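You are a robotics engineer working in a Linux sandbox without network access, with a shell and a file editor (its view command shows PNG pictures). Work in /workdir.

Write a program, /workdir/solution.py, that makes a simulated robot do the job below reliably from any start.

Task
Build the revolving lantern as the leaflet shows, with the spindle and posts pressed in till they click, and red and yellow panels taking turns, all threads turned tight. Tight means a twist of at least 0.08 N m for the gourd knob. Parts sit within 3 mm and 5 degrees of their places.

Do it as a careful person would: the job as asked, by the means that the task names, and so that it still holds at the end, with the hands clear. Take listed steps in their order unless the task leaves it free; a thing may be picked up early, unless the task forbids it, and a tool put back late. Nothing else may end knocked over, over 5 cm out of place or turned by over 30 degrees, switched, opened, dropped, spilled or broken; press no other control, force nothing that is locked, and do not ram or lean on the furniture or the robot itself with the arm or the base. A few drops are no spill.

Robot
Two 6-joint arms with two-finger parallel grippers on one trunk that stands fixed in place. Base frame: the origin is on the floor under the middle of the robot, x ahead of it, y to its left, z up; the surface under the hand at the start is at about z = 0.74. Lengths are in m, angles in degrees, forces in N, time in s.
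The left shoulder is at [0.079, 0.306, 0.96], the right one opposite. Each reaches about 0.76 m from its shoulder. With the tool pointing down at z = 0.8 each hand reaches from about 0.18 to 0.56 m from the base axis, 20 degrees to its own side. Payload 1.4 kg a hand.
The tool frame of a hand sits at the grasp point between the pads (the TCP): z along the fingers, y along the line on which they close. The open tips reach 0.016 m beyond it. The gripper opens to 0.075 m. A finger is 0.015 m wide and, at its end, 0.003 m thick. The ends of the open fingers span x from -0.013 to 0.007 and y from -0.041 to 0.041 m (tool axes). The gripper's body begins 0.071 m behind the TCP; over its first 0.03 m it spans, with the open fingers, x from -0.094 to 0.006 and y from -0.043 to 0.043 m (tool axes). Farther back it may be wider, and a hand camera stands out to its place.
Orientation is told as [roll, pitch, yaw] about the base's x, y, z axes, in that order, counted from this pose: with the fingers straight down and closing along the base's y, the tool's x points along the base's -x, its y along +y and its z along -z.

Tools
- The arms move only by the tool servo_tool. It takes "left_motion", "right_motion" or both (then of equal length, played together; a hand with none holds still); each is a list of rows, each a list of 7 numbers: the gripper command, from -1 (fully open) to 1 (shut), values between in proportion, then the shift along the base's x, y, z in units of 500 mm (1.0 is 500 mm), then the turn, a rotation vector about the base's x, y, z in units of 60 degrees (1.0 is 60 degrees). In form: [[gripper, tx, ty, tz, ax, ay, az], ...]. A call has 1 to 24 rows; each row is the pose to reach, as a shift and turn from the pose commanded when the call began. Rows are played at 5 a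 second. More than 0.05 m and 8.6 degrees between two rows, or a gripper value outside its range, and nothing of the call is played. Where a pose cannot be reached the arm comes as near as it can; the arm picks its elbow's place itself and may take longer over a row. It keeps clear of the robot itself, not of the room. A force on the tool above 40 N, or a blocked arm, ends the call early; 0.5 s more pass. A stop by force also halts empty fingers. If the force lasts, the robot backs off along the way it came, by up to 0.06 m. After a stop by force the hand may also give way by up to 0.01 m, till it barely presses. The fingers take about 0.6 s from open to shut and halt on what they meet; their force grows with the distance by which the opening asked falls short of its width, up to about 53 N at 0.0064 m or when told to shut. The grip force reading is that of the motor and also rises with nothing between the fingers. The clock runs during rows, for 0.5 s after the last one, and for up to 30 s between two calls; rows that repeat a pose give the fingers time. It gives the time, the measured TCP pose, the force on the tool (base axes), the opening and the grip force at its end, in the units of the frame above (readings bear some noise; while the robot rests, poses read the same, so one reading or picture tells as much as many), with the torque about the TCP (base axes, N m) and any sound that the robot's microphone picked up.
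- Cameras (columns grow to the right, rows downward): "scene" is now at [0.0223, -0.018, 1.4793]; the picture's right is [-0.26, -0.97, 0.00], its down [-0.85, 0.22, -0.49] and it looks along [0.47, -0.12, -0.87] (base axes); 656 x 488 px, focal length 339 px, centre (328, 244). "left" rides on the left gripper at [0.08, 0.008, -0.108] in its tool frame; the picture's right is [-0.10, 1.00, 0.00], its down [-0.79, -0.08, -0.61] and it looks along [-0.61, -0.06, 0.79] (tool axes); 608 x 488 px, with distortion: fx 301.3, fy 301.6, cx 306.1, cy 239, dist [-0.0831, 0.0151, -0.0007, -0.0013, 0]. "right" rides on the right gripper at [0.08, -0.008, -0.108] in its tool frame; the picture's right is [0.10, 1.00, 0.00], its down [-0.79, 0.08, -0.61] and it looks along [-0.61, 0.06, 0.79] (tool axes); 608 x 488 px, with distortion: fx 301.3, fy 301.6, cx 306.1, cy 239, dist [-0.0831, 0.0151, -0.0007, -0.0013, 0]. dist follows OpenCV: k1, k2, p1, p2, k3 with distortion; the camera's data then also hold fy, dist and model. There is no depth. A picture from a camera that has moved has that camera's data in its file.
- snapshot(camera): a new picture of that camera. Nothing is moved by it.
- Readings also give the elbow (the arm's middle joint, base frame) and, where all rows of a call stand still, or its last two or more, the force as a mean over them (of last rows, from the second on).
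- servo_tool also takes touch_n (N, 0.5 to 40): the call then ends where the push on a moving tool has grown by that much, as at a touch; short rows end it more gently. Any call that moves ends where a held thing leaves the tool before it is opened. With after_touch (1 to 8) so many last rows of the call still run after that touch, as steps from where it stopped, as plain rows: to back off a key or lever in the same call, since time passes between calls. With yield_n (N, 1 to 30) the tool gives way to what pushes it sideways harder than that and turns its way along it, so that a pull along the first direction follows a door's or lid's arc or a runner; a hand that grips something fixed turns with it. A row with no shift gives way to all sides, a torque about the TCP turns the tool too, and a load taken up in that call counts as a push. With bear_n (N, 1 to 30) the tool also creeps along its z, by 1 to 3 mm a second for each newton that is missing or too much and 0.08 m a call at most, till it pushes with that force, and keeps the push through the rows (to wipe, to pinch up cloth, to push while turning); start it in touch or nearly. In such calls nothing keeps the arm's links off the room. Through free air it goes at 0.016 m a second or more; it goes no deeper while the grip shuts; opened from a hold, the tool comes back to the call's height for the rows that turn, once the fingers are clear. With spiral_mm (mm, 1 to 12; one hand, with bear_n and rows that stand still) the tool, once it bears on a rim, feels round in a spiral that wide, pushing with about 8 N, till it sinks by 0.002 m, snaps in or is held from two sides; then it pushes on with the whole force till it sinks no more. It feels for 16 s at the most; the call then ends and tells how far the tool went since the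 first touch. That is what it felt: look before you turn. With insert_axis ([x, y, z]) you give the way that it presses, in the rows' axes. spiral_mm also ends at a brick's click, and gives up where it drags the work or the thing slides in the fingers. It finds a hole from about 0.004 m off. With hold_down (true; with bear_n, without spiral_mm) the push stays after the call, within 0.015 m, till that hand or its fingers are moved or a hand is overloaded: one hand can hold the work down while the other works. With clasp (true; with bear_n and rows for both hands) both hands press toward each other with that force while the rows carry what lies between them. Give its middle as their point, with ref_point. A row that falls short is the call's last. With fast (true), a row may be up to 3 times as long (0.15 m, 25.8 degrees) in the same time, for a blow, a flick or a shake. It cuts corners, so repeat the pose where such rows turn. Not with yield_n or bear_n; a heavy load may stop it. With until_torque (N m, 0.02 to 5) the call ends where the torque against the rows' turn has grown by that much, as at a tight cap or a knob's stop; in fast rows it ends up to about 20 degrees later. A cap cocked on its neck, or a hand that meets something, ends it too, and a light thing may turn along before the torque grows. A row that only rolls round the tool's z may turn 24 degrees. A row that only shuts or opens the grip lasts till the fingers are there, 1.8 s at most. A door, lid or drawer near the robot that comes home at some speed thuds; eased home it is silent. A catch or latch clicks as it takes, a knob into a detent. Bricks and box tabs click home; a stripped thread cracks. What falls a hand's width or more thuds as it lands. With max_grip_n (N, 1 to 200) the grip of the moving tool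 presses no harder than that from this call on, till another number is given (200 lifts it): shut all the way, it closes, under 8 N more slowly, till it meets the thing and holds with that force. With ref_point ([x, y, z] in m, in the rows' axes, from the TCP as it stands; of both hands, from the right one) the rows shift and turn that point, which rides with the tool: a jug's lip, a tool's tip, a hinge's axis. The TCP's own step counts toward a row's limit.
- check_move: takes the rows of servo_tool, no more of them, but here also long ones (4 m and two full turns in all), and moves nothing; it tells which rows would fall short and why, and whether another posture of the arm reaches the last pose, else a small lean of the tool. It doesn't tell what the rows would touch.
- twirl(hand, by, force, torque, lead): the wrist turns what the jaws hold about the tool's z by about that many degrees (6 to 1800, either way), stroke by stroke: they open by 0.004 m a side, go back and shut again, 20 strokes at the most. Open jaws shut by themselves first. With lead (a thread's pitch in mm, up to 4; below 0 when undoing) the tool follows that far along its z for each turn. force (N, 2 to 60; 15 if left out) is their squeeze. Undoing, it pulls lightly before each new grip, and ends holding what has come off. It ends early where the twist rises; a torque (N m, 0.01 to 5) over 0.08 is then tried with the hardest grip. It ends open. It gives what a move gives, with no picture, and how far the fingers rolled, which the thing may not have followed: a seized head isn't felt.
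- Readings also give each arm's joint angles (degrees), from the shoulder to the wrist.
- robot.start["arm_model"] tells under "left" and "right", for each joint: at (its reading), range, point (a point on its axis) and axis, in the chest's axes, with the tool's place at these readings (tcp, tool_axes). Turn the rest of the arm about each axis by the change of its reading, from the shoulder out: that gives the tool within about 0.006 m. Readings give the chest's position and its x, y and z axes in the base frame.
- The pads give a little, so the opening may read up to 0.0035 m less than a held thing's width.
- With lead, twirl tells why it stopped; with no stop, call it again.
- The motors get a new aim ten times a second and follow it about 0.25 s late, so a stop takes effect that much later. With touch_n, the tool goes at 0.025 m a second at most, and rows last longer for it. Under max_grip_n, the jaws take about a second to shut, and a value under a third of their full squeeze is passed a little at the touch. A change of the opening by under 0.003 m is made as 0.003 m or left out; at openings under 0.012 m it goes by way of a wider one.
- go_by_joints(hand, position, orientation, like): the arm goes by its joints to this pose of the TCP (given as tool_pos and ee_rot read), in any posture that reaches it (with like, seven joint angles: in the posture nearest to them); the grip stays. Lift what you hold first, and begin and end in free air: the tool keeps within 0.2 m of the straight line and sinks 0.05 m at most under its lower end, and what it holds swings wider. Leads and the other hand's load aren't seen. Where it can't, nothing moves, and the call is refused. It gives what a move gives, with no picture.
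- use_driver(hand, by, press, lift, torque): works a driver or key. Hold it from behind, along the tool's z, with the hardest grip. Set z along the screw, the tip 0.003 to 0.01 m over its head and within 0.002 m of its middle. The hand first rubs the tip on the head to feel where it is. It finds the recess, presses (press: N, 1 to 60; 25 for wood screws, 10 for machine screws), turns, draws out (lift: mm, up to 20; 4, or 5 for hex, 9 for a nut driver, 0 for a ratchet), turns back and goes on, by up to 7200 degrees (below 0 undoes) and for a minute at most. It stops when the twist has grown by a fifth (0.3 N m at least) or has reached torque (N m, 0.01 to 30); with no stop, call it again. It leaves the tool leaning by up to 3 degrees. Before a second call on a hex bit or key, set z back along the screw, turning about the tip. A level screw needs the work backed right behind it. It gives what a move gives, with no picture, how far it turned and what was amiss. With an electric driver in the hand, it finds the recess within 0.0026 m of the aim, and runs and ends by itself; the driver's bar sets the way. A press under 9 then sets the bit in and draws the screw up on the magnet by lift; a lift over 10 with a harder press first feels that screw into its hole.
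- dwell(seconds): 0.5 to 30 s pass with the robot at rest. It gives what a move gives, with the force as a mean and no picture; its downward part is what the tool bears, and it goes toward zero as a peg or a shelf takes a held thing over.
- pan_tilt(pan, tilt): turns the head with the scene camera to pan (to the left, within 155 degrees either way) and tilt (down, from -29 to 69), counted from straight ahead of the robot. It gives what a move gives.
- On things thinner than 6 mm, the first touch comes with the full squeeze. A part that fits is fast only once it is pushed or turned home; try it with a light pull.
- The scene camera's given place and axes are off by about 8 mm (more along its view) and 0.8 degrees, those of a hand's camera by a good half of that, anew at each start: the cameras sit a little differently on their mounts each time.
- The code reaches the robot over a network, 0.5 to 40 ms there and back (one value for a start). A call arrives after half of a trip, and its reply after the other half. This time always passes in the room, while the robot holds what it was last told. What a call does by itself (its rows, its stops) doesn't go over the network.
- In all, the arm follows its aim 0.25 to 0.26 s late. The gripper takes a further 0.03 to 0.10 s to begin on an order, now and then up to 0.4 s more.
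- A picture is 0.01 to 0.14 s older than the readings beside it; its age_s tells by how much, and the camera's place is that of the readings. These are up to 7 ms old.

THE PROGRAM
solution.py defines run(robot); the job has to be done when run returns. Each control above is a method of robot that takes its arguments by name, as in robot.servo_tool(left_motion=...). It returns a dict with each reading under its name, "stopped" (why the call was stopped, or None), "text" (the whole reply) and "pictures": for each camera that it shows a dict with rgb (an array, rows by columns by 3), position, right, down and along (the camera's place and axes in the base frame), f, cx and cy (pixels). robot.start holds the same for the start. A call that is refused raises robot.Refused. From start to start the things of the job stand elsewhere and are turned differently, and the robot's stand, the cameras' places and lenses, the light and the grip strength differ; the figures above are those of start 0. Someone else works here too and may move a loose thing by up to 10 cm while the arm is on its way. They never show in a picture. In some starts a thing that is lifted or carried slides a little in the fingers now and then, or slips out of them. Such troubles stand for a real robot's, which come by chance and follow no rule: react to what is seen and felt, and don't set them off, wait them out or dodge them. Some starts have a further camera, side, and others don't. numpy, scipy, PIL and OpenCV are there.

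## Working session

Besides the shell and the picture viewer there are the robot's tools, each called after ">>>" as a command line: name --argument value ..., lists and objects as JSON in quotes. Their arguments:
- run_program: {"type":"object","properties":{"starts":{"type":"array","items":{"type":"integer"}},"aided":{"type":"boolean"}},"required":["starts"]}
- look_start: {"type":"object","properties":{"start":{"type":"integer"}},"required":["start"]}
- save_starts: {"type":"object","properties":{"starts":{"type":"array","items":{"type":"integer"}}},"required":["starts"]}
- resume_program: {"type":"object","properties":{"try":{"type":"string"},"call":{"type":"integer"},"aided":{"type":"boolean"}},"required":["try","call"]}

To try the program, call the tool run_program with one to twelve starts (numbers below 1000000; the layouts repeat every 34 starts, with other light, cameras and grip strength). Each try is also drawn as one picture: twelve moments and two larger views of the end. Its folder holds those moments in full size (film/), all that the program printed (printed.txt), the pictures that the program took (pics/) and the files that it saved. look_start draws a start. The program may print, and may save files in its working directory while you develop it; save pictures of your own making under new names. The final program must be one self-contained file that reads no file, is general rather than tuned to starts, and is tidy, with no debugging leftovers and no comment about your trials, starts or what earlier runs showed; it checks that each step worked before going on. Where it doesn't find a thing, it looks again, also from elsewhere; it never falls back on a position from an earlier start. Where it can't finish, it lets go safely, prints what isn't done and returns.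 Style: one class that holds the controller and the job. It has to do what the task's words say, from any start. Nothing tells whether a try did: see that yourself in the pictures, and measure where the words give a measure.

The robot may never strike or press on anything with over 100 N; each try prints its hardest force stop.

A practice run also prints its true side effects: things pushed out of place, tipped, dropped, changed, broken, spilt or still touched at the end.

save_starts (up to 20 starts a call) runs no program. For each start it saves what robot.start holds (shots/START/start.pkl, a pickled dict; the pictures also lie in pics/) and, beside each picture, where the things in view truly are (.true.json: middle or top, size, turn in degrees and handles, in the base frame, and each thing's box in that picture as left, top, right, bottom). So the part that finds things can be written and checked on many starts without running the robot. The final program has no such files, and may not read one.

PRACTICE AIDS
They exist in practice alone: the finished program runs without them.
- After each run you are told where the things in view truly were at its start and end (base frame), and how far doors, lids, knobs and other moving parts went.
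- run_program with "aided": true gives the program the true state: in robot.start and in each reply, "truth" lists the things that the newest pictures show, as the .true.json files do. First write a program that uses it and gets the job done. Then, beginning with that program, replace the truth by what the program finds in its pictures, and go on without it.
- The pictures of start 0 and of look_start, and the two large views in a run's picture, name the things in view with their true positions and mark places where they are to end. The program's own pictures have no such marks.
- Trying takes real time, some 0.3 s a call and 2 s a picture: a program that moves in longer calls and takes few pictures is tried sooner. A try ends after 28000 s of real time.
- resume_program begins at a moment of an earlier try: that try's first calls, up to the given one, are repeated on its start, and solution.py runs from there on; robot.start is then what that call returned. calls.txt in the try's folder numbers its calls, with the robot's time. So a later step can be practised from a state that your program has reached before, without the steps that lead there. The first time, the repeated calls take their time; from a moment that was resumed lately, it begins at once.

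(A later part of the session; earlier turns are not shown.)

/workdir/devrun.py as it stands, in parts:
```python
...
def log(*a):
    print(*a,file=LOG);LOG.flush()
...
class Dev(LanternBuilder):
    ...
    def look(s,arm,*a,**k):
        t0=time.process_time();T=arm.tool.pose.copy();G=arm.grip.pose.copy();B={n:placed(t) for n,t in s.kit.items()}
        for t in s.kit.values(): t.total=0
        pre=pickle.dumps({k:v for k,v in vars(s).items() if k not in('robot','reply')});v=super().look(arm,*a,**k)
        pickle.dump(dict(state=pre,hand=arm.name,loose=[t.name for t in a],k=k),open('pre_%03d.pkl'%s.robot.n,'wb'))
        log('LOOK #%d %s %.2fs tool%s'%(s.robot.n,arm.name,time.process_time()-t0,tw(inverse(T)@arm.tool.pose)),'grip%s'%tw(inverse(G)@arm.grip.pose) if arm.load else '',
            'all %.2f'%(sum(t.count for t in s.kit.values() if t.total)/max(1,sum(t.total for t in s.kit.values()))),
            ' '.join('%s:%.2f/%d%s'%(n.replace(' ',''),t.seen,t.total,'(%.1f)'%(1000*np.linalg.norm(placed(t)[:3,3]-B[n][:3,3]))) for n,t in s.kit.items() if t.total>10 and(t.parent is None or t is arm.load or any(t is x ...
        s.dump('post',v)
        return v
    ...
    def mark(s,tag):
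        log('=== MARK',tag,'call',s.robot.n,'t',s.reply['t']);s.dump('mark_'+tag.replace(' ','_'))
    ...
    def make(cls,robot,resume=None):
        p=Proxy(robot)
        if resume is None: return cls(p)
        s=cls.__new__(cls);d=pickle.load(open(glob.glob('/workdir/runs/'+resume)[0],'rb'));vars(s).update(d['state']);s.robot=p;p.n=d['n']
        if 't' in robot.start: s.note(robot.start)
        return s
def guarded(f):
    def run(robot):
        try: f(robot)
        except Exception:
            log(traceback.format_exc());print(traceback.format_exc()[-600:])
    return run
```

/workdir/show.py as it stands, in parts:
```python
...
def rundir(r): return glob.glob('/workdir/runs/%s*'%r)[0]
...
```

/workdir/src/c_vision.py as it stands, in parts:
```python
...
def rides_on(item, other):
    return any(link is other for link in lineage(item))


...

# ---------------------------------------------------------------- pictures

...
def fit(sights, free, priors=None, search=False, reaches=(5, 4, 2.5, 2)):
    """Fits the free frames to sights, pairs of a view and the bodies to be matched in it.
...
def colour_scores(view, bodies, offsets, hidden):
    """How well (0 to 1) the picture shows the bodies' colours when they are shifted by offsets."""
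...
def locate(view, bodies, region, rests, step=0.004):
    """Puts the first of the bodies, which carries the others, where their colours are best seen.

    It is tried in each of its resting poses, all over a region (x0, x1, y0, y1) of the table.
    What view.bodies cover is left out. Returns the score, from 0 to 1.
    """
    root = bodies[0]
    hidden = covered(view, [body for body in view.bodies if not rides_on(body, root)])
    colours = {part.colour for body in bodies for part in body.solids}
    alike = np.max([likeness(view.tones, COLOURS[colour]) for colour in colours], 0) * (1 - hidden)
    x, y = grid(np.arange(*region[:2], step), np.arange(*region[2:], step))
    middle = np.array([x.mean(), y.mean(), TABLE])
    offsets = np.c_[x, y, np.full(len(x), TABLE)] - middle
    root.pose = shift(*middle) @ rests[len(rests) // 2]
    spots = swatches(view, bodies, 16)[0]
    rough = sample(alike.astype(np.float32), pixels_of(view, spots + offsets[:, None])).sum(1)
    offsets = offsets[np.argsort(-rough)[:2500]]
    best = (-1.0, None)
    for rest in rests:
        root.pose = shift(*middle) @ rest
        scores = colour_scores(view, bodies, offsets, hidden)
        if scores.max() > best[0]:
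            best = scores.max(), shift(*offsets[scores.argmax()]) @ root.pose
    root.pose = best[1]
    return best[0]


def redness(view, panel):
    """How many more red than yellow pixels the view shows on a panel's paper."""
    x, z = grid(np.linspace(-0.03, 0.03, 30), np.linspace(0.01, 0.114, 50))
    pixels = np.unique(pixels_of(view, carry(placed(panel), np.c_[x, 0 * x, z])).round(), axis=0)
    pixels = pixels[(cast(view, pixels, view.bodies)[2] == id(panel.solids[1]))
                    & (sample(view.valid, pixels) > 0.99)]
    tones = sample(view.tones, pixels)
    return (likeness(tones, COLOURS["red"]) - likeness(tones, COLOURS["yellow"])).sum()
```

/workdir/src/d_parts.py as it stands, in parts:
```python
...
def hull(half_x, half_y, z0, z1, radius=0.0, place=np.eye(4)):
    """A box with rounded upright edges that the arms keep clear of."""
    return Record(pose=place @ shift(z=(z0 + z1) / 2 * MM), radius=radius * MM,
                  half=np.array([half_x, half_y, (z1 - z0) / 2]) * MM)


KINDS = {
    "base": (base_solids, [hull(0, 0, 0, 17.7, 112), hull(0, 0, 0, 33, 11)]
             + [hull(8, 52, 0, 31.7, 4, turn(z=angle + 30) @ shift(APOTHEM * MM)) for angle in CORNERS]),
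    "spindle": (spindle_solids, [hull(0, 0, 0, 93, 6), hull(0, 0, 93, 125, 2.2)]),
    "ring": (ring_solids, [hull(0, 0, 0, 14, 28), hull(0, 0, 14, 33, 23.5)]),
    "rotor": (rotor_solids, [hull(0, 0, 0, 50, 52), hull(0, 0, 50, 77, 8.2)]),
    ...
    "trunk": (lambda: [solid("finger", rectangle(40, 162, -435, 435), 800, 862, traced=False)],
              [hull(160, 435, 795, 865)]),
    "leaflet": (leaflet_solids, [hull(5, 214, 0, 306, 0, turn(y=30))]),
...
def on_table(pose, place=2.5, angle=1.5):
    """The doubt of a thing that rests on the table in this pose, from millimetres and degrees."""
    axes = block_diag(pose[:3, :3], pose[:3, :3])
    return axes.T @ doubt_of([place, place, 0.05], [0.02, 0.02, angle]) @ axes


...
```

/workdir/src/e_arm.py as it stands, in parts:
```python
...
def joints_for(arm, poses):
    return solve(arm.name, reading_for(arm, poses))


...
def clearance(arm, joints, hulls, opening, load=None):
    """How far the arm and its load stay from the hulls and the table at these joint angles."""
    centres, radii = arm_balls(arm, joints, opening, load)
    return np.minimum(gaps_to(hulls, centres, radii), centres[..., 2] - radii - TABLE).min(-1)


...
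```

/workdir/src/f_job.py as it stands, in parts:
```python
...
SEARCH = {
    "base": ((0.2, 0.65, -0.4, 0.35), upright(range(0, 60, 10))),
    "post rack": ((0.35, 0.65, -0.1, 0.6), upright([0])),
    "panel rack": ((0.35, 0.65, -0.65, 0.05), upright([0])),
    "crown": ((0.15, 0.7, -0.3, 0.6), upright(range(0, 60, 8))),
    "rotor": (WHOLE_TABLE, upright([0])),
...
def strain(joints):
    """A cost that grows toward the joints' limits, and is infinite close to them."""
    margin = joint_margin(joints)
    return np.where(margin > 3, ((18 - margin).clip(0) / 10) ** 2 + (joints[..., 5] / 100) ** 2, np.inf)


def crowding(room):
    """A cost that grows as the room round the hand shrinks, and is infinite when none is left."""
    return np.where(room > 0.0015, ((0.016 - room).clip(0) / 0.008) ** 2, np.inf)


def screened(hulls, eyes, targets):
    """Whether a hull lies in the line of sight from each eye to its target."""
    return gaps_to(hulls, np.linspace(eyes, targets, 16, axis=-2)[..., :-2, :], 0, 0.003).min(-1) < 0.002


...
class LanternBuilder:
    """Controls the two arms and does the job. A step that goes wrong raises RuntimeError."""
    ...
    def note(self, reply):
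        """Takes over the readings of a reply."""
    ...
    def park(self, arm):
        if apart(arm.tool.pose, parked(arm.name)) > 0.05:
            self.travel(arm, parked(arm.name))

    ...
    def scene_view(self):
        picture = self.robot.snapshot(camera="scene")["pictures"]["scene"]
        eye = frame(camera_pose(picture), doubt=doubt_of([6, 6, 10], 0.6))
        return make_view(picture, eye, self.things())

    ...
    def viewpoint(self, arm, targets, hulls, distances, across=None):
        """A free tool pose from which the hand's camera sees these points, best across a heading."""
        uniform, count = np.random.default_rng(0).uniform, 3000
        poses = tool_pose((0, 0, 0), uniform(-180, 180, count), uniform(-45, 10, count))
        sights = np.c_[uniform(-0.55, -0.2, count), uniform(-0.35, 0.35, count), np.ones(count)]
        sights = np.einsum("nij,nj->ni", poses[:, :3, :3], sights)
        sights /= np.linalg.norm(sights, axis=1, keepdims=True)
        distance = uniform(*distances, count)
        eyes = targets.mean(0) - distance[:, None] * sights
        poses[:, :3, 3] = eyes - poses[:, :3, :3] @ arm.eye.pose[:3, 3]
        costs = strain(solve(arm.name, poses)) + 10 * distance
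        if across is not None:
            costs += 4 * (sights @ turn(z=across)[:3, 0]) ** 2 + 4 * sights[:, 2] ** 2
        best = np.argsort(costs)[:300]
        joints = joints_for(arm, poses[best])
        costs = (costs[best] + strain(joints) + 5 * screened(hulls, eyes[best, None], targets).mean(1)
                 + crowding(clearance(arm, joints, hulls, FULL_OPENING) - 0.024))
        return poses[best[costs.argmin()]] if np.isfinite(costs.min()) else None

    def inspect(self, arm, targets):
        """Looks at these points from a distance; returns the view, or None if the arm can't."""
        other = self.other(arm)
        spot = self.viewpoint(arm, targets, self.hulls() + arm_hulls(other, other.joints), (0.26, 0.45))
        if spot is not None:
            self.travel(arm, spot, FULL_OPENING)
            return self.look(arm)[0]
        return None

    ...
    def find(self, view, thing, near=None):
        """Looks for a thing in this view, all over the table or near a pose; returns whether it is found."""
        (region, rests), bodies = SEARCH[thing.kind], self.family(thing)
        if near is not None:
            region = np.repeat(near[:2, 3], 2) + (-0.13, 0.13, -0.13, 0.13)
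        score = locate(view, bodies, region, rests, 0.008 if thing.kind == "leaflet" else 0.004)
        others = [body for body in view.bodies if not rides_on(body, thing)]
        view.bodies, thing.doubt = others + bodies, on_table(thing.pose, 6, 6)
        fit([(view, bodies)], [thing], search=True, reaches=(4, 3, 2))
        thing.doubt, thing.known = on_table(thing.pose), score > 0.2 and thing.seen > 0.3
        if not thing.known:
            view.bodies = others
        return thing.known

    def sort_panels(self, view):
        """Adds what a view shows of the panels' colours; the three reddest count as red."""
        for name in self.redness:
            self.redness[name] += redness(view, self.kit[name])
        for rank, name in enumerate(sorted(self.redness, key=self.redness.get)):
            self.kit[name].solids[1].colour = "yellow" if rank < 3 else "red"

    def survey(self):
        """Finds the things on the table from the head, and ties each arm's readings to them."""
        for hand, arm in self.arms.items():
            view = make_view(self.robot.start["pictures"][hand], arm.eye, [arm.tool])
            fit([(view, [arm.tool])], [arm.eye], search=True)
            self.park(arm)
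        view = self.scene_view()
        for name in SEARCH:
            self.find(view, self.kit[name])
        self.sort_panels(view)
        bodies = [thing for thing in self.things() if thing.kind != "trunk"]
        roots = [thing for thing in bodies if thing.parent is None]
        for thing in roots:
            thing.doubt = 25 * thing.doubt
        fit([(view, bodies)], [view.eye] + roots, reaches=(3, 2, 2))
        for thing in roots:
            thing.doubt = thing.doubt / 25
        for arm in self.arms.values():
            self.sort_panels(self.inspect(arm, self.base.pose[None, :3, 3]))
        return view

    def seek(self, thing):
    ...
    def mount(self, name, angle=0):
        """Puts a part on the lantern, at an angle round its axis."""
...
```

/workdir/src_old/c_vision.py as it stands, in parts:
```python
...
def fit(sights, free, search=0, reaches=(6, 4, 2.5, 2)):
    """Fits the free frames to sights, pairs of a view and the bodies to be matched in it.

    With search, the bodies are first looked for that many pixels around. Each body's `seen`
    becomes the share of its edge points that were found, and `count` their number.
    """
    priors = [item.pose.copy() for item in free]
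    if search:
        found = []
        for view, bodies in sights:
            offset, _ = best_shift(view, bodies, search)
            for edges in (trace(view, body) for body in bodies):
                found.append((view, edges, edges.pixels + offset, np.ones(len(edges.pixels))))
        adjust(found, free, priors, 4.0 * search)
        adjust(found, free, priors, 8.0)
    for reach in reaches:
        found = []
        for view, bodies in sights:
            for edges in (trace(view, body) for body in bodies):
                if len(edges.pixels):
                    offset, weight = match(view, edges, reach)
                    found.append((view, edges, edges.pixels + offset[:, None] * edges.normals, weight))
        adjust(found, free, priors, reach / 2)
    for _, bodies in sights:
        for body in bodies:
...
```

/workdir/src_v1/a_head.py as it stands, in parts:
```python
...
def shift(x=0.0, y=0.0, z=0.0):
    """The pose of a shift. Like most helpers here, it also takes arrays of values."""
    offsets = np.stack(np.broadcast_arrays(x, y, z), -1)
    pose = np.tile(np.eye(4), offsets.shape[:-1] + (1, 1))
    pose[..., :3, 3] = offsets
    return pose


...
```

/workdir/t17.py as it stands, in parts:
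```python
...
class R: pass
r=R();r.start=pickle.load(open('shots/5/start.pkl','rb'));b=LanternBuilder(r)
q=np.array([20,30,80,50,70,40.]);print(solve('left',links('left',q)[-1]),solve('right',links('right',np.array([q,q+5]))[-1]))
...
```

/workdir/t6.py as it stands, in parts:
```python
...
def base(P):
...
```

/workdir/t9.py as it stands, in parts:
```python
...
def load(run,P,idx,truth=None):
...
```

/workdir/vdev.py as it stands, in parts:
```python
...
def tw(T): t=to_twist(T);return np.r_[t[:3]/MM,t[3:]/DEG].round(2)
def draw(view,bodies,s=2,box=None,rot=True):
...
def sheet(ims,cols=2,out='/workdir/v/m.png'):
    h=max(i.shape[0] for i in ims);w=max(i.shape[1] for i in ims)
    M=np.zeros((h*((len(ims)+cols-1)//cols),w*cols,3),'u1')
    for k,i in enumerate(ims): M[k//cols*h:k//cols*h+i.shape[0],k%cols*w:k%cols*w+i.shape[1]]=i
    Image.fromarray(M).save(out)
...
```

```bash
cd /workdir && python - <<'E'
s=open('src/c_vision.py').read()
old=s[s.index('    best = (-1.0, None)\n    for rest in rests:'):s.index('def redness')]
new='''    found = []
    for rest in rests:
        root.pose = shift(*middle) @ rest
        scores = colour_scores(view, bodies, offsets, hidden)
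        found.append((scores.max(), shift(*offsets[scores.argmax()]) @ root.pose))
    return sorted(found, key=lambda entry: -entry[0])


'''
s=s.replace(old,new)
s=s.replace('''    """Puts the first of the bodies, which carries the others, where their colours are best seen.

    It is tried in each of its resting poses, all over a region (x0, x1, y0, y1) of the table.
    What view.bodies cover is left out. Returns the score, from 0 to 1.
''','''    """Where in a region (x0, x1, y0, y1) of the table the bodies' colours are best seen.

    Gives a score (0 to 1) and a pose for each resting pose of the first body, which carries
    the others, the best first. What view.bodies cover is left out.
''')
open('src/c_vision.py','w').write(s)
s=open('src/f_job.py').read()
old=s[s.index('        score = locate(view'):s.index('        if not thing.known:\n            view.bodies = others')]
new='''        guesses = locate(view, bodies, region, rests, 0.008 if thing.kind == "leaflet" else 0.004)
        others = [body for body in view.bodies if not rides_on(body, thing)]
        view.bodies, fits = others + bodies, []
        for score, pose in guesses[:6]:
            if score >= 0.7 * guesses[0][0]:
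                thing.pose, thing.doubt = pose, on_table(pose, 5, 5)
                fit([(view, bodies)], [thing], search=True, reaches=(4, 3, 2))
                fits.append((thing.seen * thing.count * np.sqrt(score), thing.seen, score, thing.pose))
        _, thing.seen, score, thing.pose = max(fits, key=lambda entry: entry[0])
        thing.doubt, thing.known = on_table(thing.pose), score > 0.2 and thing.seen > 0.3
'''
s=s.replace(old,new)
s=s.replace('''            self.sort_panels(self.inspect(arm, self.base.pose[None, :3, 3]))
''','''            self.sort_panels(self.inspect(arm, self.base.pose[None, :3, 3]))
            self.park(arm)
''')
old=s[s.index('        best = np.argsort(costs)[:300]'):s.index('    def inspect')]
new='''        for best in np.argsort(costs)[:1200].reshape(4, -1):
            joints = joints_for(arm, poses[best])
            totals = (costs[best] + strain(joints) + 5 * screened(hulls, eyes[best, None], targets).mean(1)
                      + crowding(clearance(arm, joints, hulls, FULL_OPENING) - 0.024))
            if np.isfinite(totals.min()):
                return poses[best[totals.argmin()]]
        return None

'''
s=s.replace(old,new)
open('src/f_job.py','w').write(s)
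E
cat > t21.py <<'E'
from show import *
d=pickle.load(open(rundir('009')+'/post_003.pkl','rb'))
st=pickle.load(open('shots/5/start.pkl','rb'))
b=LanternBuilder(Record(start=st,snapshot=lambda camera:{'pictures':{'scene':d['pics'][0]}}))
v=b.scene_view()
for n in SEARCH:
    t0=time.time();r=b.find(v,b.kit[n]);print(n,r,'%.2f %.1fs'%(b.kit[n].seen,time.time()-t0),tw(b.kit[n].pose))
b.sort_panels(v);print(b.redness)
sheet([draw(v,v.bodies,2,(100,60,560,360),False)],1)
E
python t21.py
```

```text
base True 0.90 0.4s [366.16 -31.3  740.    -0.     0.    30.52]
post rack True 0.97 0.1s [468.59 249.73 740.     0.     0.     0.63]
panel rack True 0.70 0.1s [ 468.31 -306.19  740.      0.      0.      0.74]
crown True 0.87 0.5s [277.87 269.68 740.     0.     0.    20.06]
rotor True 0.86 0.1s [ 357.27 -236.41  740.     -0.      0.      0.09]
leaflet True 0.36 0.8s [622.98 -75.37 740.    -0.    -0.    -1.45]
ring True 0.95 0.4s [ 359.91 -490.15  740.     -0.     -0.     40.56]
knob True 0.86 1.1s [ 264.6  -415.98  740.      0.      0.      0.04]
{'panel 1': np.float64(79.93343706118878), 'panel 2': np.float64(72.21638634399534), 'panel 3': np.float64(-178.1877676790076), 'panel 4': np.float64(-173.9440472968899), 'panel 5': np.float64(65.87371123305279), 'panel 6': np.float64(-187.60599209123052)}
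```

View /workdir/v/m.png

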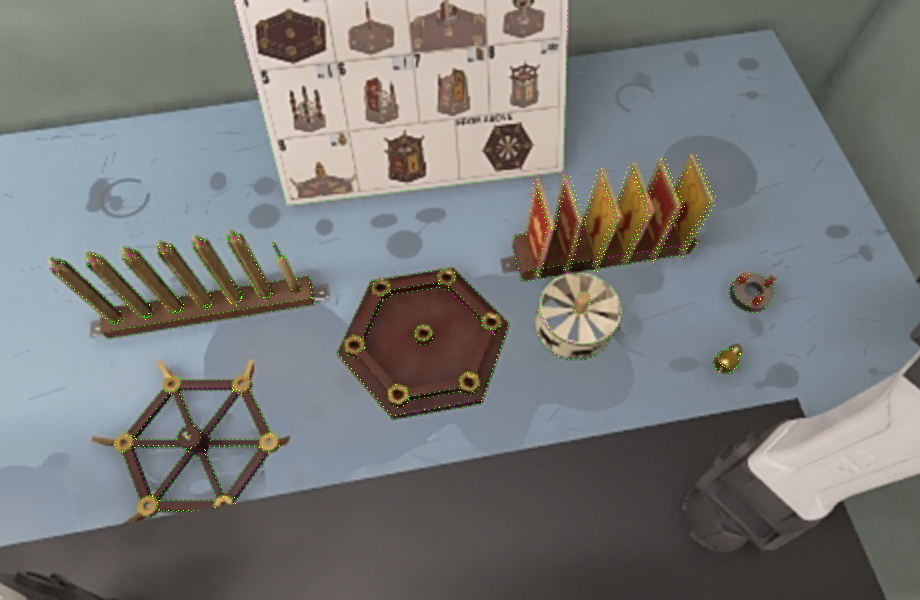

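>>> run_program --starts '[5]' --aided true

```text
start 5: the program ran to its end; ended at 40 s after 25 calls; force stops 0; side effects: none; picture: runs/012_start5/film.png
truly, at the start (base frame, m): lantern base middle [0.36, -0.05, 0.756], turned -90.0 degrees; candle ring middle [0.35, -0.508, 0.756], turned 12.0 degrees; paper rotor middle [0.349, -0.254, 0.778], turned 176.0 degrees; red lantern panel middle [0.46, -0.222, 0.81], turned 0.0 degrees; yellow lantern panel middle [0.46, -0.306, 0.81], turned 0.0 degrees; red lantern panel middle [0.46, -0.26, 0.81], turned 0.0 degrees; yellow lantern panel middle [0.46, -0.348, 0.81], turned 0.0 degrees; red lantern panel middle [0.46, -0.386, 0.81], turned 0.0 degrees; yellow lantern panel middle [0.46, -0.428, 0.81], turned 0.0 degrees; lantern crown middle [0.275, 0.251, 0.762], turned -101.0 degrees; lantern spindle middle [0.465, 0.11, 0.806], turned -90.0 degrees; grooved post middle [0.465, 0.35, 0.824], turned -90.0 degrees; grooved post middle [0.465, 0.31, 0.824], turned -90.0 degrees; grooved post middle [0.465, 0.27, 0.824], turned -90.0 degrees; grooved post middle [0.465, 0.23, 0.824], turned -90.0 degrees; grooved post middle [0.465, 0.19, 0.824], turned -90.0 degrees
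truly, at the end (base frame, m): lantern base middle [0.305, -0.069, 0.756], turned -78.0 degrees; candle ring middle [0.35, -0.508, 0.756], turned 12.0 degrees; paper rotor middle [0.349, -0.254, 0.778], turned 176.0 degrees; red lantern panel middle [0.46, -0.222, 0.81], turned 0.0 degrees; yellow lantern panel middle [0.46, -0.306, 0.81], turned 0.0 degrees; red lantern panel middle [0.46, -0.26, 0.81], turned 0.0 degrees; yellow lantern panel middle [0.46, -0.348, 0.81], turned 0.0 degrees; red lantern panel middle [0.46, -0.386, 0.81], turned 0.0 degrees; yellow lantern panel middle [0.46, -0.428, 0.81], turned 0.0 degrees; lantern crown middle [0.275, 0.251, 0.762], turned -101.0 degrees; lantern spindle middle [0.465, 0.11, 0.806], turned -90.0 degrees; grooved post middle [0.465, 0.35, 0.824], turned -90.0 degrees; grooved post middle [0.465, 0.31, 0.824], turned -90.0 degrees; grooved post middle [0.465, 0.27, 0.824], turned -90.0 degrees; grooved post middle [0.465, 0.23, 0.824], turned -90.0 degrees; grooved post middle [0.465, 0.19, 0.824], turned -90.0 degrees
    ~~~~~~~~~~^^^^^^^^^^^^^^^^^^^^^^^^^^^^^^^^^^^^^^^^^^^^^^^^^^^^^^^^^^^^^^^^^^^^^^^^^^^^^^^^^^^^^^^^^^^^
               raised(goal, way.entry)[:3, 3])
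               ^^^^^^^^^^^^^^^^^^^^^^^^^^^^^^^
  File "/workdir/src/f_job.py", line 303, in watch
    self.travel(watcher, parked(watcher.name) if spot is None else spot, FULL_OPENING)
    ~~~~~~~~~~~^^^^^^^^^^^^^^^^^^^^^^^^^^^^^^^^^^^^^^^^^^^^^^^^^^^^^^^^^^^^^^^^^^^^^^^
  File "/workdir/src/f_job.py", line 182, in travel
    raise RuntimeError(f"the {arm.name} hand was stopped on its way")
RuntimeError: the right hand was stopped on its way
```

```bash
cd /workdir && grep -v "^  #" runs/012_start5/log.txt | cut -c1-250
```

```text
FIND base True 0.4s seen 0.91/237 [366.16 -31.3  740.    -0.    -0.    30.52]
FIND post rack True 0.1s seen 0.97/76 [468.56 249.72 740.     0.     0.     0.62]
FIND panel rack True 0.1s seen 0.70/50 [ 468.24 -306.05  740.      0.      0.      0.7 ]
FIND crown True 0.4s seen 0.87/341 [277.84 269.67 740.     0.    -0.    19.98]
FIND rotor True 0.1s seen 0.83/58 [ 357.35 -236.57  740.     -0.      0.      0.15]
FIND leaflet True 0.7s seen 0.36/183 [623.02 -75.38 740.    -0.    -0.    -1.45]
FIND ring True 0.4s seen 0.95/39 [ 359.92 -490.22  740.     -0.     -0.     40.48]
FIND knob True 1.0s seen 0.89/25 [ 264.62 -416.03  740.      0.      0.      0.05]
LOOK #5 left 0.37s tool[24.69 20.73  3.45  0.28  3.61  0.12]  all 0.85 base:0.85/790(1.1) rotor:0.91/76(0.7) panelrack:1.00/18(0.6)
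LOOK #8 right 0.45s tool[-16.04  15.15   4.     1.09  -2.28  -0.29]  all 0.85 base:0.81/810(1.3) crown:0.93/592(1.3) rotor:0.62/13(0.1) postrack:0.94/50(0.3) panelrack:0.77/107(0.6)
{'panel 1': np.float64(186.45742090915945), 'panel 2': np.float64(74.00247431430418), 'panel 3': np.float64(-177.70514426710088), 'panel 4': np.float64(-171.74435977734294), 'panel 5': np.float64(65.60728220861817), 'panel 6': np.float64(-187.2742061
=== MARK survey call 9 t 22.9
PLAN base 1 0.1s cost 0.4 right [366.61 -32.11 776.51   0.     0.    30.82] [310.   -50.   776.5    0.    -0.    42.82]
LOOK #11 right 0.46s tool[-0.94  0.52 -0.42 -0.14 -0.12  0.07]  all 0.84 base:0.83/771(0.3) crown:0.92/313(0.7) rotor:1.00/19(0.7) postrack:0.54/39(0.2) panelrack:0.65/80(0.4)
LOOK #15 right 0.26s tool[ 0.37  0.71 -0.55  0.06  0.16 -0.06]  all 0.77 base:0.74/857(0.3) crown:0.90/202(0.1) postrack:0.65/31(1.5) panelrack:0.67/30(0.3)
LOOK #20 right 0.23s tool[-0.47 -0.91 -0.44  0.02 -0.13  0.08] grip[ 0.6   0.06 -0.23  0.1   0.15  0.24] all 0.78 base:0.70/883(1.2) crown:0.94/385(1.7) rotor:0.80/40(0.4) panelrack:0.76/17(0.2)
LOOK #24 right 0.24s tool[ 0.1   0.49  1.1   0.09 -0.02 -0.04]  all 0.84 base:0.82/762(0.8) crown:0.90/471(0.9) rotor:0.76/75(0.3) panelrack:0.76/62(0.2)
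=== MARK base call 24 t 37.5
PLAN spindle 1 0.1s cost 1.5 left [465.19 127.31 855.63   0.05 -22.     0.28] [309.5  -48.94 871.63 -12.   -19.76 -61.71]
Traceback (most recent call last):
  File "<string>", line 58, in run
  File "solution.py", line 8, in run
    b.mount(n);b.mark(n)
    ~~~~~~~^^^
  File "/workdir/src/f_job.py", line 557, in mount
    self.watch(arm, [placed(thing) @ plan.grasp, raised(goal, way.clear) @ plan.grasp, goal @ plan.grasp],
    ~~~~~~~~~~^^^^^^^^^^^^^^^^^^^^^^^^^^^^^^^^^^^^^^^^^^^^^^^^^^^^^^^^^^^^^^^^^^^^^^^^^^^^^^^^^^^^^^^^^^^^
  File "/workdir/src/f_job.py", line 303, in watch
    self.travel(watcher, parked(watcher.name) if spot is None else spot, FULL_OPENING)
    ~~~~~~~~~~~^^^^^^^^^^^^^^^^^^^^^^^^^^^^^^^^^^^^^^^^^^^^^^^^^^^^^^^^^^^^^^^^^^^^^^^
  File "/workdir/src/f_job.py", line 182, in travel
    raise RuntimeError(f"the {arm.name} hand was stopped on its way")
RuntimeError: the right hand was stopped on its way
```

```bash
cd /workdir && tail -32 runs/012_start5/log.txt | head -22 | cut -c1-900; tail -5 runs/012_start5/calls.txt | cut -c1-600
```

```text
  #13 t29.0  r 1rows g50 d[ 1.4 -1.1 -0.5] r[ 0.  -0.4  0.1] -> [361.1 -55.2 806.9] F[0.4, 0.1, 0.2] M[0.02, 0.03, -0.03] w50.0  
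  #14 t29.9  r 2rows g50 d[  0.6   0.3 -24. ] r[ 0.  -0.2  0.2] -> [363.3 -54.7 785.4] F[0.4, 0.8, -0.3] M[-0.04, 0.05, -0.02] w50.0  
LOOK #15 right 0.26s tool[ 0.37  0.71 -0.55  0.06  0.16 -0.06]  all 0.77 base:0.74/857(0.3) crown:0.90/202(0.1) postrack:0.65/31(1.5) panelrack:0.67/30(0.3)
  #16 t30.9  r 1rows g50 d[-0.3 -0.3 -5.2] r[-0.1  0.1 -0.2] -> [362.5 -54.8 779.9] F[1.5, 0.2, -0.5] M[-0.01, 0.02, -0.05] w50.0  
  #17 t31.9  r 1rows g0 d[0. 0. 0.] r[0. 0. 0.] -> [361.7 -55.  779.6] F[-2.8, -2.8, -0.1] M[0.29, 0.07, -0.03] w23.6  
  #18 t32.8  r 2rows g0 d[-0.8 -0.2  9.6] r[-0.1  0.2 -0. ] -> [361.3 -55.3 779.7] F[1.0, 0.4, -2.6] M[0.06, 0.11, 0.01] w23.6  
  #19 t34.3  r 5rows g0 d[-56.2 -17.8   7.9] r[ 0.4  0.1 11.7] -> [303.8 -75.  788.5] F[0.2, -0.7, -5.3] M[-0.03, 0.05, 0.01] w23.6  
LOOK #20 right 0.23s tool[-0.47 -0.91 -0.44  0.02 -0.13  0.08] grip[ 0.6   0.06 -0.23  0.1   0.15  0.24] all 0.78 base:0.70/883(1.2) crown:0.94/385(1.7) rotor:0.80/40(0.4) panelrack:0.76/17(0.2)
  #21 t35.7  r 3rows g0 d[  0.2   1.6 -14. ] r[ 0.4 -0.   0.5] -> [305.6 -73.5 779.4] F[-0.1, -0.7, -1.9] M[0.13, 0.13, -0.06] w23.6  
  #22 t36.6  r 1rows g50 d[0. 0. 0.] r[0. 0. 0.] -> [305.4 -73.7 779.6] F[0.1, -0.4, -0.4] M[0.07, -0.04, -0.02] w49.6  
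  #23 t37.5  r 2rows g50 d[ 0.9 -1.2 39.2] r[-0.2  0.1 -0.3] -> [306.3 -74.6 819.5] F[-0.1, 0.2, -3.1] M[0.03, -0.03, -0.01] w49.6  
LOOK #24 right 0.24s tool[ 0.1   0.49  1.1   0.09 -0.02 -0.04]  all 0.84 base:0.82/762(0.8) crown:0.90/471(0.9) rotor:0.76/75(0.3) panelrack:0.76/62(0.2)
=== MARK base call 24 t 37.5
PLAN spindle 1 0.1s cost 1.5 left [465.19 127.31 855.63   0.05 -22.     0.28] [309.5  -48.94 871.63 -12.   -19.76 -61.71]
  #25 t39.6  r 8rows g75 d[-114.9 -117.9   97.3] r[ 22.6 -38.  -16.7] -> [ 210.5 -163.7  934.3] F[1.7, 1.1, 1.7] M[0.0, 0.03, 0.03] w74.4  {'right hand out of reach, approached as far as the arm can': "row 6 (row 6: the arm would meet the robot's body; short by 0.017 m and 5.0 degrees)"}
Traceback (most recent call last):
  File "<string>", line 58, in run
  File "solution.py", line 8, in run
    b.mount(n);b.mark(n)
    ~~~~~~~^^^
  File "/workdir/src/f_job.py", line 557, in mount
    self.watch(arm, [placed(thing) @ plan.grasp, raised(goal, way.clear) @ plan.grasp, goal @ plan.grasp],
21 35.7 s servo_tool
22 36.6 s servo_tool
23 37.5 s servo_tool
24 37.5 s snapshot
25 39.6 s servo_tool
```

View /workdir/runs/012_start5/film.png

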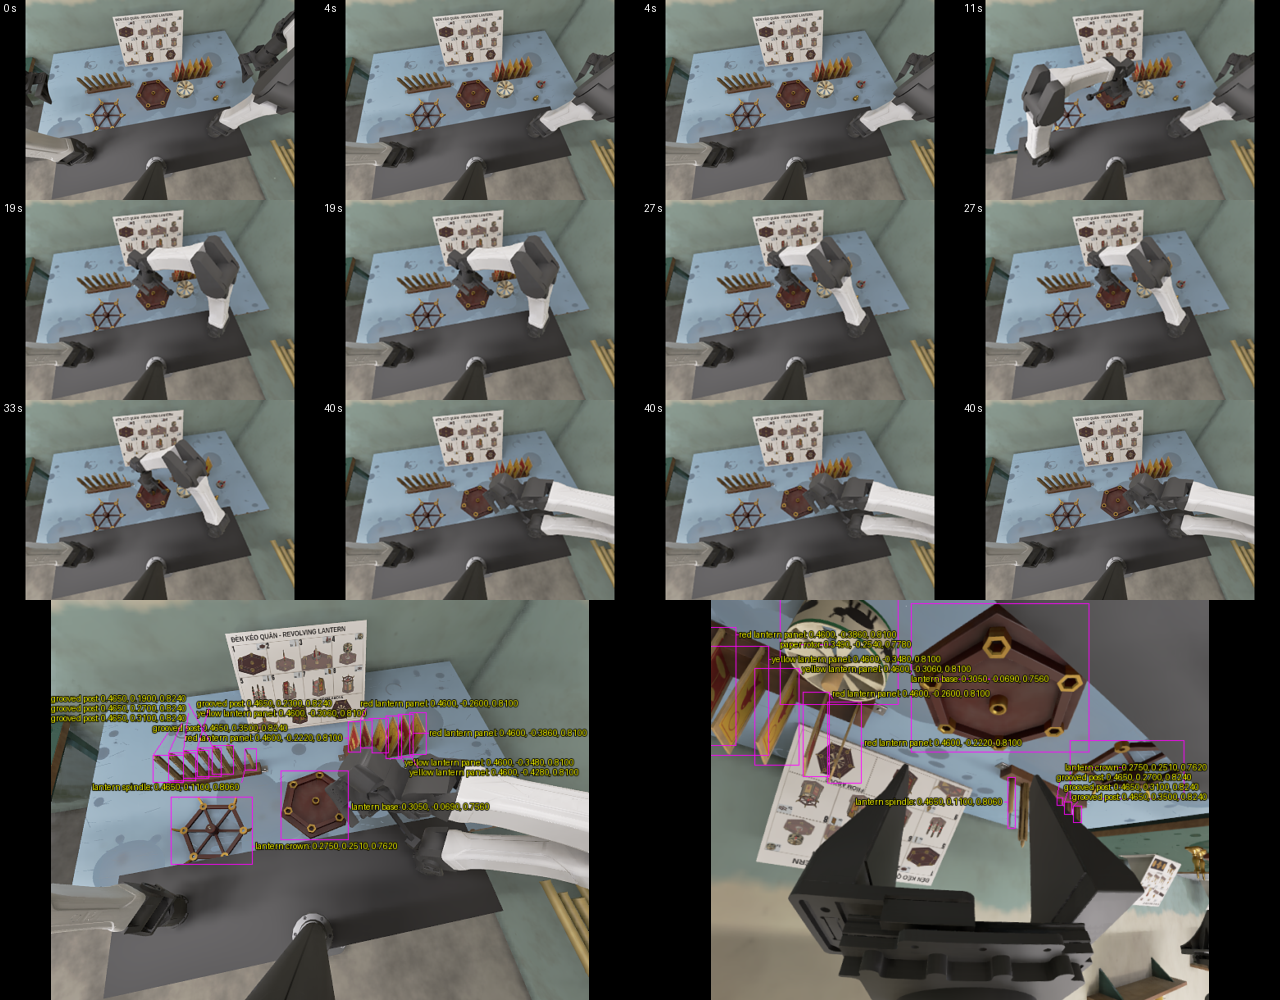

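```bash
cd /workdir && python - <<'E'
s=open('src/d_parts.py').read()
s=s.replace('''              [hull(160, 435, 795, 865)]),''','''              [hull(160, 435, 795, 865), hull(0, 0, 865, 1500, 45)]
              + [hull(0, 0, 865, 1070, 68, shift(0.06, 0.3 * side)) for side in (1, -1)]),''')
open('src/d_parts.py','w').write(s)
s=open('devrun.py').read()
s=s.replace("""        if 't' in robot.start: s.note(robot.start)""","""        for t in s.kit.values():
            t.hulls=KINDS[t.kind][1]
            if t.kind!='panel': t.solids=KINDS[t.kind][0]()
        if 't' in robot.start: s.note(robot.start)""")
s=s.replace("log(traceback.format_exc());print(traceback.format_exc()[-600:])","log(traceback.format_exc());print(traceback.format_exc()[-200:])")
open('devrun.py','w').write(s)
E
cat > solution.py <<'E'
exec(open('/workdir/devrun.py').read())
@guarded
def run(robot):
    b=Dev.make(robot,'012*/mark_base_*.pkl');K=b.kit
    for n in ('spindle','ring','rotor'):
        b.mount(n);b.mark(n)
    b.mount('post 1',0);b.mark('post 1')
E
```

```text
(no output)
```

>>> resume_program --try "012_start5" --call 24 --aided true

```text
start 5: the program ran to its end; ended at 142 s after 110 calls; force stops 0; side effects: none; picture: runs/013_start5/film.png
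truly, at the start (base frame, m): lantern base middle [0.36, -0.05, 0.756], turned -90.0 degrees; candle ring middle [0.35, -0.508, 0.756], turned 12.0 degrees; paper rotor middle [0.349, -0.254, 0.778], turned 176.0 degrees; red lantern panel middle [0.46, -0.222, 0.81], turned 0.0 degrees; yellow lantern panel middle [0.46, -0.306, 0.81], turned 0.0 degrees; red lantern panel middle [0.46, -0.26, 0.81], turned 0.0 degrees; yellow lantern panel middle [0.46, -0.348, 0.81], turned 0.0 degrees; red lantern panel middle [0.46, -0.386, 0.81], turned 0.0 degrees; yellow lantern panel middle [0.46, -0.428, 0.81], turned 0.0 degrees; lantern crown middle [0.275, 0.251, 0.762], turned -101.0 degrees; lantern spindle middle [0.465, 0.11, 0.806], turned -90.0 degrees; grooved post middle [0.465, 0.35, 0.824], turned -90.0 degrees; grooved post middle [0.465, 0.31, 0.824], turned -90.0 degrees; grooved post middle [0.465, 0.27, 0.824], turned -90.0 degrees; grooved post middle [0.465, 0.23, 0.824], turned -90.0 degrees; grooved post middle [0.465, 0.19, 0.824], turned -90.0 degrees
truly, at the end (base frame, m): lantern base middle [0.305, -0.069, 0.756], turned -78.0 degrees; candle ring middle [0.304, -0.068, 0.775], turned 42.0 degrees; paper rotor middle [0.305, -0.069, 0.857], turned 129.0 degrees; red lantern panel middle [0.46, -0.222, 0.81], turned 0.0 degrees; yellow lantern panel middle [0.46, -0.306, 0.81], turned 0.0 degrees; red lantern panel middle [0.46, -0.26, 0.81], turned 0.0 degrees; yellow lantern panel middle [0.46, -0.348, 0.81], turned 0.0 degrees; red lantern panel middle [0.46, -0.386, 0.81], turned 0.0 degrees; yellow lantern panel middle [0.46, -0.428, 0.81], turned 0.0 degrees; lantern crown middle [0.275, 0.251, 0.762], turned -101.0 degrees; lantern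 spindle middle [0.305, -0.069, 0.822], turned -154.0 degrees; grooved post middle [0.465, 0.35, 0.824], turned -90.0 degrees; grooved post middle [0.465, 0.31, 0.824], turned -90.0 degrees; grooved post middle [0.465, 0.27, 0.824], turned -90.0 degrees; grooved post middle [0.465, 0.23, 0.824], turned -90.0 degrees; grooved post middle [0.465, 0.19, 0.824], turned -90.0 degrees
```

```bash
cd /workdir && grep -v "^  #" runs/013*/log.txt | cut -c1-250
```

```text
PLAN spindle 1 0.1s cost 1.5 left [465.19 127.31 855.63   0.05 -22.     0.28] [309.5  -48.94 871.63 -12.   -19.76 -61.71]
LOOK #27 left 0.40s tool[-4.27 -7.34 -3.04  0.98  0.13  0.42]  all 0.67 postrack:0.95/180(1.0) spindle:0.68/99(1.0)
LOOK #31 left 0.24s tool[-0.8  -0.4   0.68  0.02 -0.22 -0.02]  all 0.70 postrack:0.99/249(0.1) spindle:0.73/115(0.1)
LOOK #37 left 0.34s tool[ 5.22  4.05  1.6  -0.22  0.57 -0.09] grip[-0.76  0.02  0.75  0.02  0.45 -0.  ] all 0.78 base:0.91/763(0.4) crown:0.84/107(0.9) rotor:0.88/197(0.6) postrack:0.95/61(0.2) panelrack:0.63/114(2.0) ring:0.84/43(0.0) knob:0.42/50(0
LOOK #40 left 0.31s tool[ 0.23  1.28  0.18 -0.05  0.04 -0.18] grip[-0.25  0.06  0.16  0.02  0.21 -0.01] all 0.79 base:0.89/771(0.2) crown:0.86/102(0.2) rotor:0.88/196(0.2) postrack:0.93/60(0.3) panelrack:0.61/120(0.9) ring:0.78/40(0.2) knob:0.38/45(0
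rel spindle [ 0.15  0.82  5.06  0.28 -0.27  0.07] seen 0.84
rel spindle [ 0.07  1.05 -0.88  0.28 -0.37  0.07] seen 0.84
rel spindle [-0.17  0.9  -1.64  0.16 -0.28 -0.26] seen 0.84
LOOK #53 left 0.36s tool[ 0.25 -0.36  0.09  0.09 -0.07  0.07]  all 0.77 base:0.89/736(0.2) crown:0.80/106(0.1) rotor:0.88/223(0.3) postrack:0.98/60(0.5) panelrack:0.62/123(0.3) knob:0.36/47(0.4) spindle:0.75/157(2.1)
rel spindle [ 0.1   0.11 -2.06  0.08  0.07 -0.13] seen 0.75
=== MARK spindle call 53 t 64.3
PLAN ring 1 0.0s cost 7.7 right [ 360.99 -490.78  759.     12.36   15.06  -78.06] [311.48 -51.76 776.72   7.5   16.94 -47.4 ]
PLAN ring 36 0.2s cost 7.6 right [ 360.99 -490.78  759.     -8.83   16.53   55.77] [311.48 -51.76 776.72   7.5   16.94 -47.4 ]
PLAN ring 1 0.1s cost 11.8 right [ 360.99 -490.78  760.     -0.     -0.    -33.75] [ 240.   -560.    760.     -0.     -0.    -63.75]
LOOK #56 right 0.21s tool[-0.32  0.46  0.97 -0.52  0.85  0.12]  all 0.62 panelrack:0.59/177(1.0) ring:0.69/148(0.7) knob:0.32/113(1.3)
LOOK #59 right 0.17s tool[-0.19 -0.76  0.12 -0.02 -0.05  0.02]  all 0.61 panelrack:0.71/151(0.3) ring:0.72/201(0.7) knob:0.19/81(0.4)
LOOK #65 right 0.37s tool[-0.82  1.09  0.03 -0.39 -0.36  0.12] grip[-0.29  0.02  0.07  0.08 -0.44 -0.02] all 0.78 base:0.85/1075(1.9) crown:0.77/30(0.5) rotor:0.91/112(0.3) postrack:0.99/111(0.9) panelrack:0.55/55(2.1) ring:0.63/260(1.8) knob:0.32/11
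LOOK #69 right 0.36s tool[ 0.22 -1.21 -0.29 -0.16 -0.06  0.05] grip[-0.03  0.03  0.08  0.07 -0.43  0.05] all 0.75 base:0.81/1282(0.6) rotor:0.85/75(0.6) panelrack:0.62/40(0.4) ring:0.64/225(1.2)
rel ring [ 0.91 -0.87 10.45 -0.22 -0.24 -0.08] seen 0.64
rel ring [ 0.41 -0.35 -0.31  0.1  -0.08 -0.07] seen 0.64
LOOK #79 right 0.33s tool[ 0.34  0.53  0.6  -0.09  0.   -0.16]  all 0.80 base:0.85/1226(0.6) crown:0.81/57(0.8) rotor:0.93/107(1.0) postrack:0.97/115(0.5) panelrack:0.54/41(0.8) ring:0.77/188(0.8) knob:0.28/117(0.8)
rel ring [ 0.52  0.64  0.15 -0.48  0.85  0.35] seen 0.77
=== MARK ring call 79 t 91.6
PLAN rotor 1 0.1s cost 1.0 right [ 357.88 -237.32  809.92    3.93   -3.92   90.16] [309.45 -53.47 891.97   1.84  -4.76  42.37]
LOOK #82 right 0.24s tool[ 0.89  0.35  0.69 -0.31  0.06 -0.12]  all 0.52 base:0.85/248(1.2) rotor:0.77/226(0.7) panelrack:0.25/161(1.3)
LOOK #85 right 0.23s tool[-0.09  0.28 -0.63 -0.01 -0.1   0.06]  all 0.52 base:0.86/135(0.8) rotor:0.80/253(0.3) panelrack:0.43/184(0.5)
LOOK #91 right 0.35s tool[ 0.41 -0.39  0.46  0.03  0.08  0.15] grip[-0.52 -0.07  0.63  0.27 -0.05 -0.01] all 0.74 base:0.85/808(0.3) crown:0.88/474(1.1) rotor:0.76/296(1.4) panelrack:0.57/174(1.3) knob:0.49/35(1.6)
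LOOK #95 right 0.36s tool[ 0.21  0.32 -0.2   0.05  0.02 -0.09] grip[-0.02  0.07 -0.01  0.12  0.17 -0.02] all 0.79 base:0.85/847(0.5) crown:0.88/560(0.9) rotor:0.76/344(0.5) postrack:1.00/14(1.0) panelrack:0.73/147(0.4) knob:0.49/35(0.2)
rel rotor [ 0.51  0.47  5.76 -0.08 -0.05  0.2 ] seen 0.76
rel rotor [ 0.08  0.2  -4.05 -0.28 -0.05  0.3 ] seen 0.76
LOOK #103 right 0.35s tool[ 0.01  0.51  0.19  0.01  0.02 -0.03]  all 0.78 base:0.82/761(0.4) crown:0.89/498(0.5) rotor:0.75/362(4.5) postrack:1.00/48(1.1) panelrack:0.68/150(1.2) knob:0.51/35(0.5)
rel rotor [ 0.4   0.36 -4.46  0.06 -0.54  0.16] seen 0.75
=== MARK rotor call 103 t 116.2
PLAN post 1 1 0.0s cost 0.6 left [467.68 171.02 872.85 -10.35 -18.18 -58.67] [375.72  10.64 886.2   -8.32 -18.83 -47.15]
LOOK #106 left 0.18s tool[-0.38  0.03 -0.21  0.09  0.06 -0.06]  all 0.67 base:0.84/434(0.4) postrack:0.79/155(0.5) panelrack:0.73/30(1.3) knob:0.09/23(0.3) post1:0.66/129(0.4)
LOOK #110 left 0.21s tool[-0.32  0.52  0.33  0.07 -0.03 -0.06]  all 0.64 base:0.80/444(1.6) postrack:1.00/13(1.4) panelrack:0.90/21(0.7) post1:0.71/167(1.3)
LOOK #118 left 0.39s tool[ 0.29 -0.54 -0.2   0.14  0.05 -0.01] grip[-0.13  0.11  0.1  -0.2   0.01  0.06] all 0.59 base:0.83/988(2.1) crown:0.93/30(0.9) postrack:0.79/57(1.6) panelrack:0.76/46(2.0) knob:0.27/60(0.4) post1:0.76/177(0.4)
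LOOK #121 left 0.35s tool[-0.13  0.61 -0.32 -0.06 -0.05 -0.03] grip[ 0.16  0.01 -0.12 -0.    0.06 -0.  ] all 0.60 base:0.82/979(0.2) crown:0.73/30(1.9) postrack:0.84/57(0.3) panelrack:0.39/49(1.5) knob:0.35/62(1.0) post1:0.74/188(0.9)
rel post 1 [ 0.29  0.06  5.39 -0.23 -0.07 -0.14] seen 0.74
rel post 1 [ 0.55  0.03  0.12 -0.23 -0.07 -0.14] seen 0.74
rel post 1 [-0.3   0.94 -0.87 -0.23 -0.06 -0.24] seen 0.74
LOOK #134 left 0.35s tool[ 0.47 -0.48  0.16 -0.02 -0.03  0.03]  all 0.61 base:0.82/951(0.4) crown:0.77/31(1.3) postrack:0.85/75(0.4) panelrack:0.51/57(0.9) knob:0.32/53(0.6) post1:0.70/194(1.0)
rel post 1 [ 0.13 -0.1  -0.86 -0.21 -0.08 -0.08] seen 0.70
=== MARK post 1 call 134 t 142.0
```

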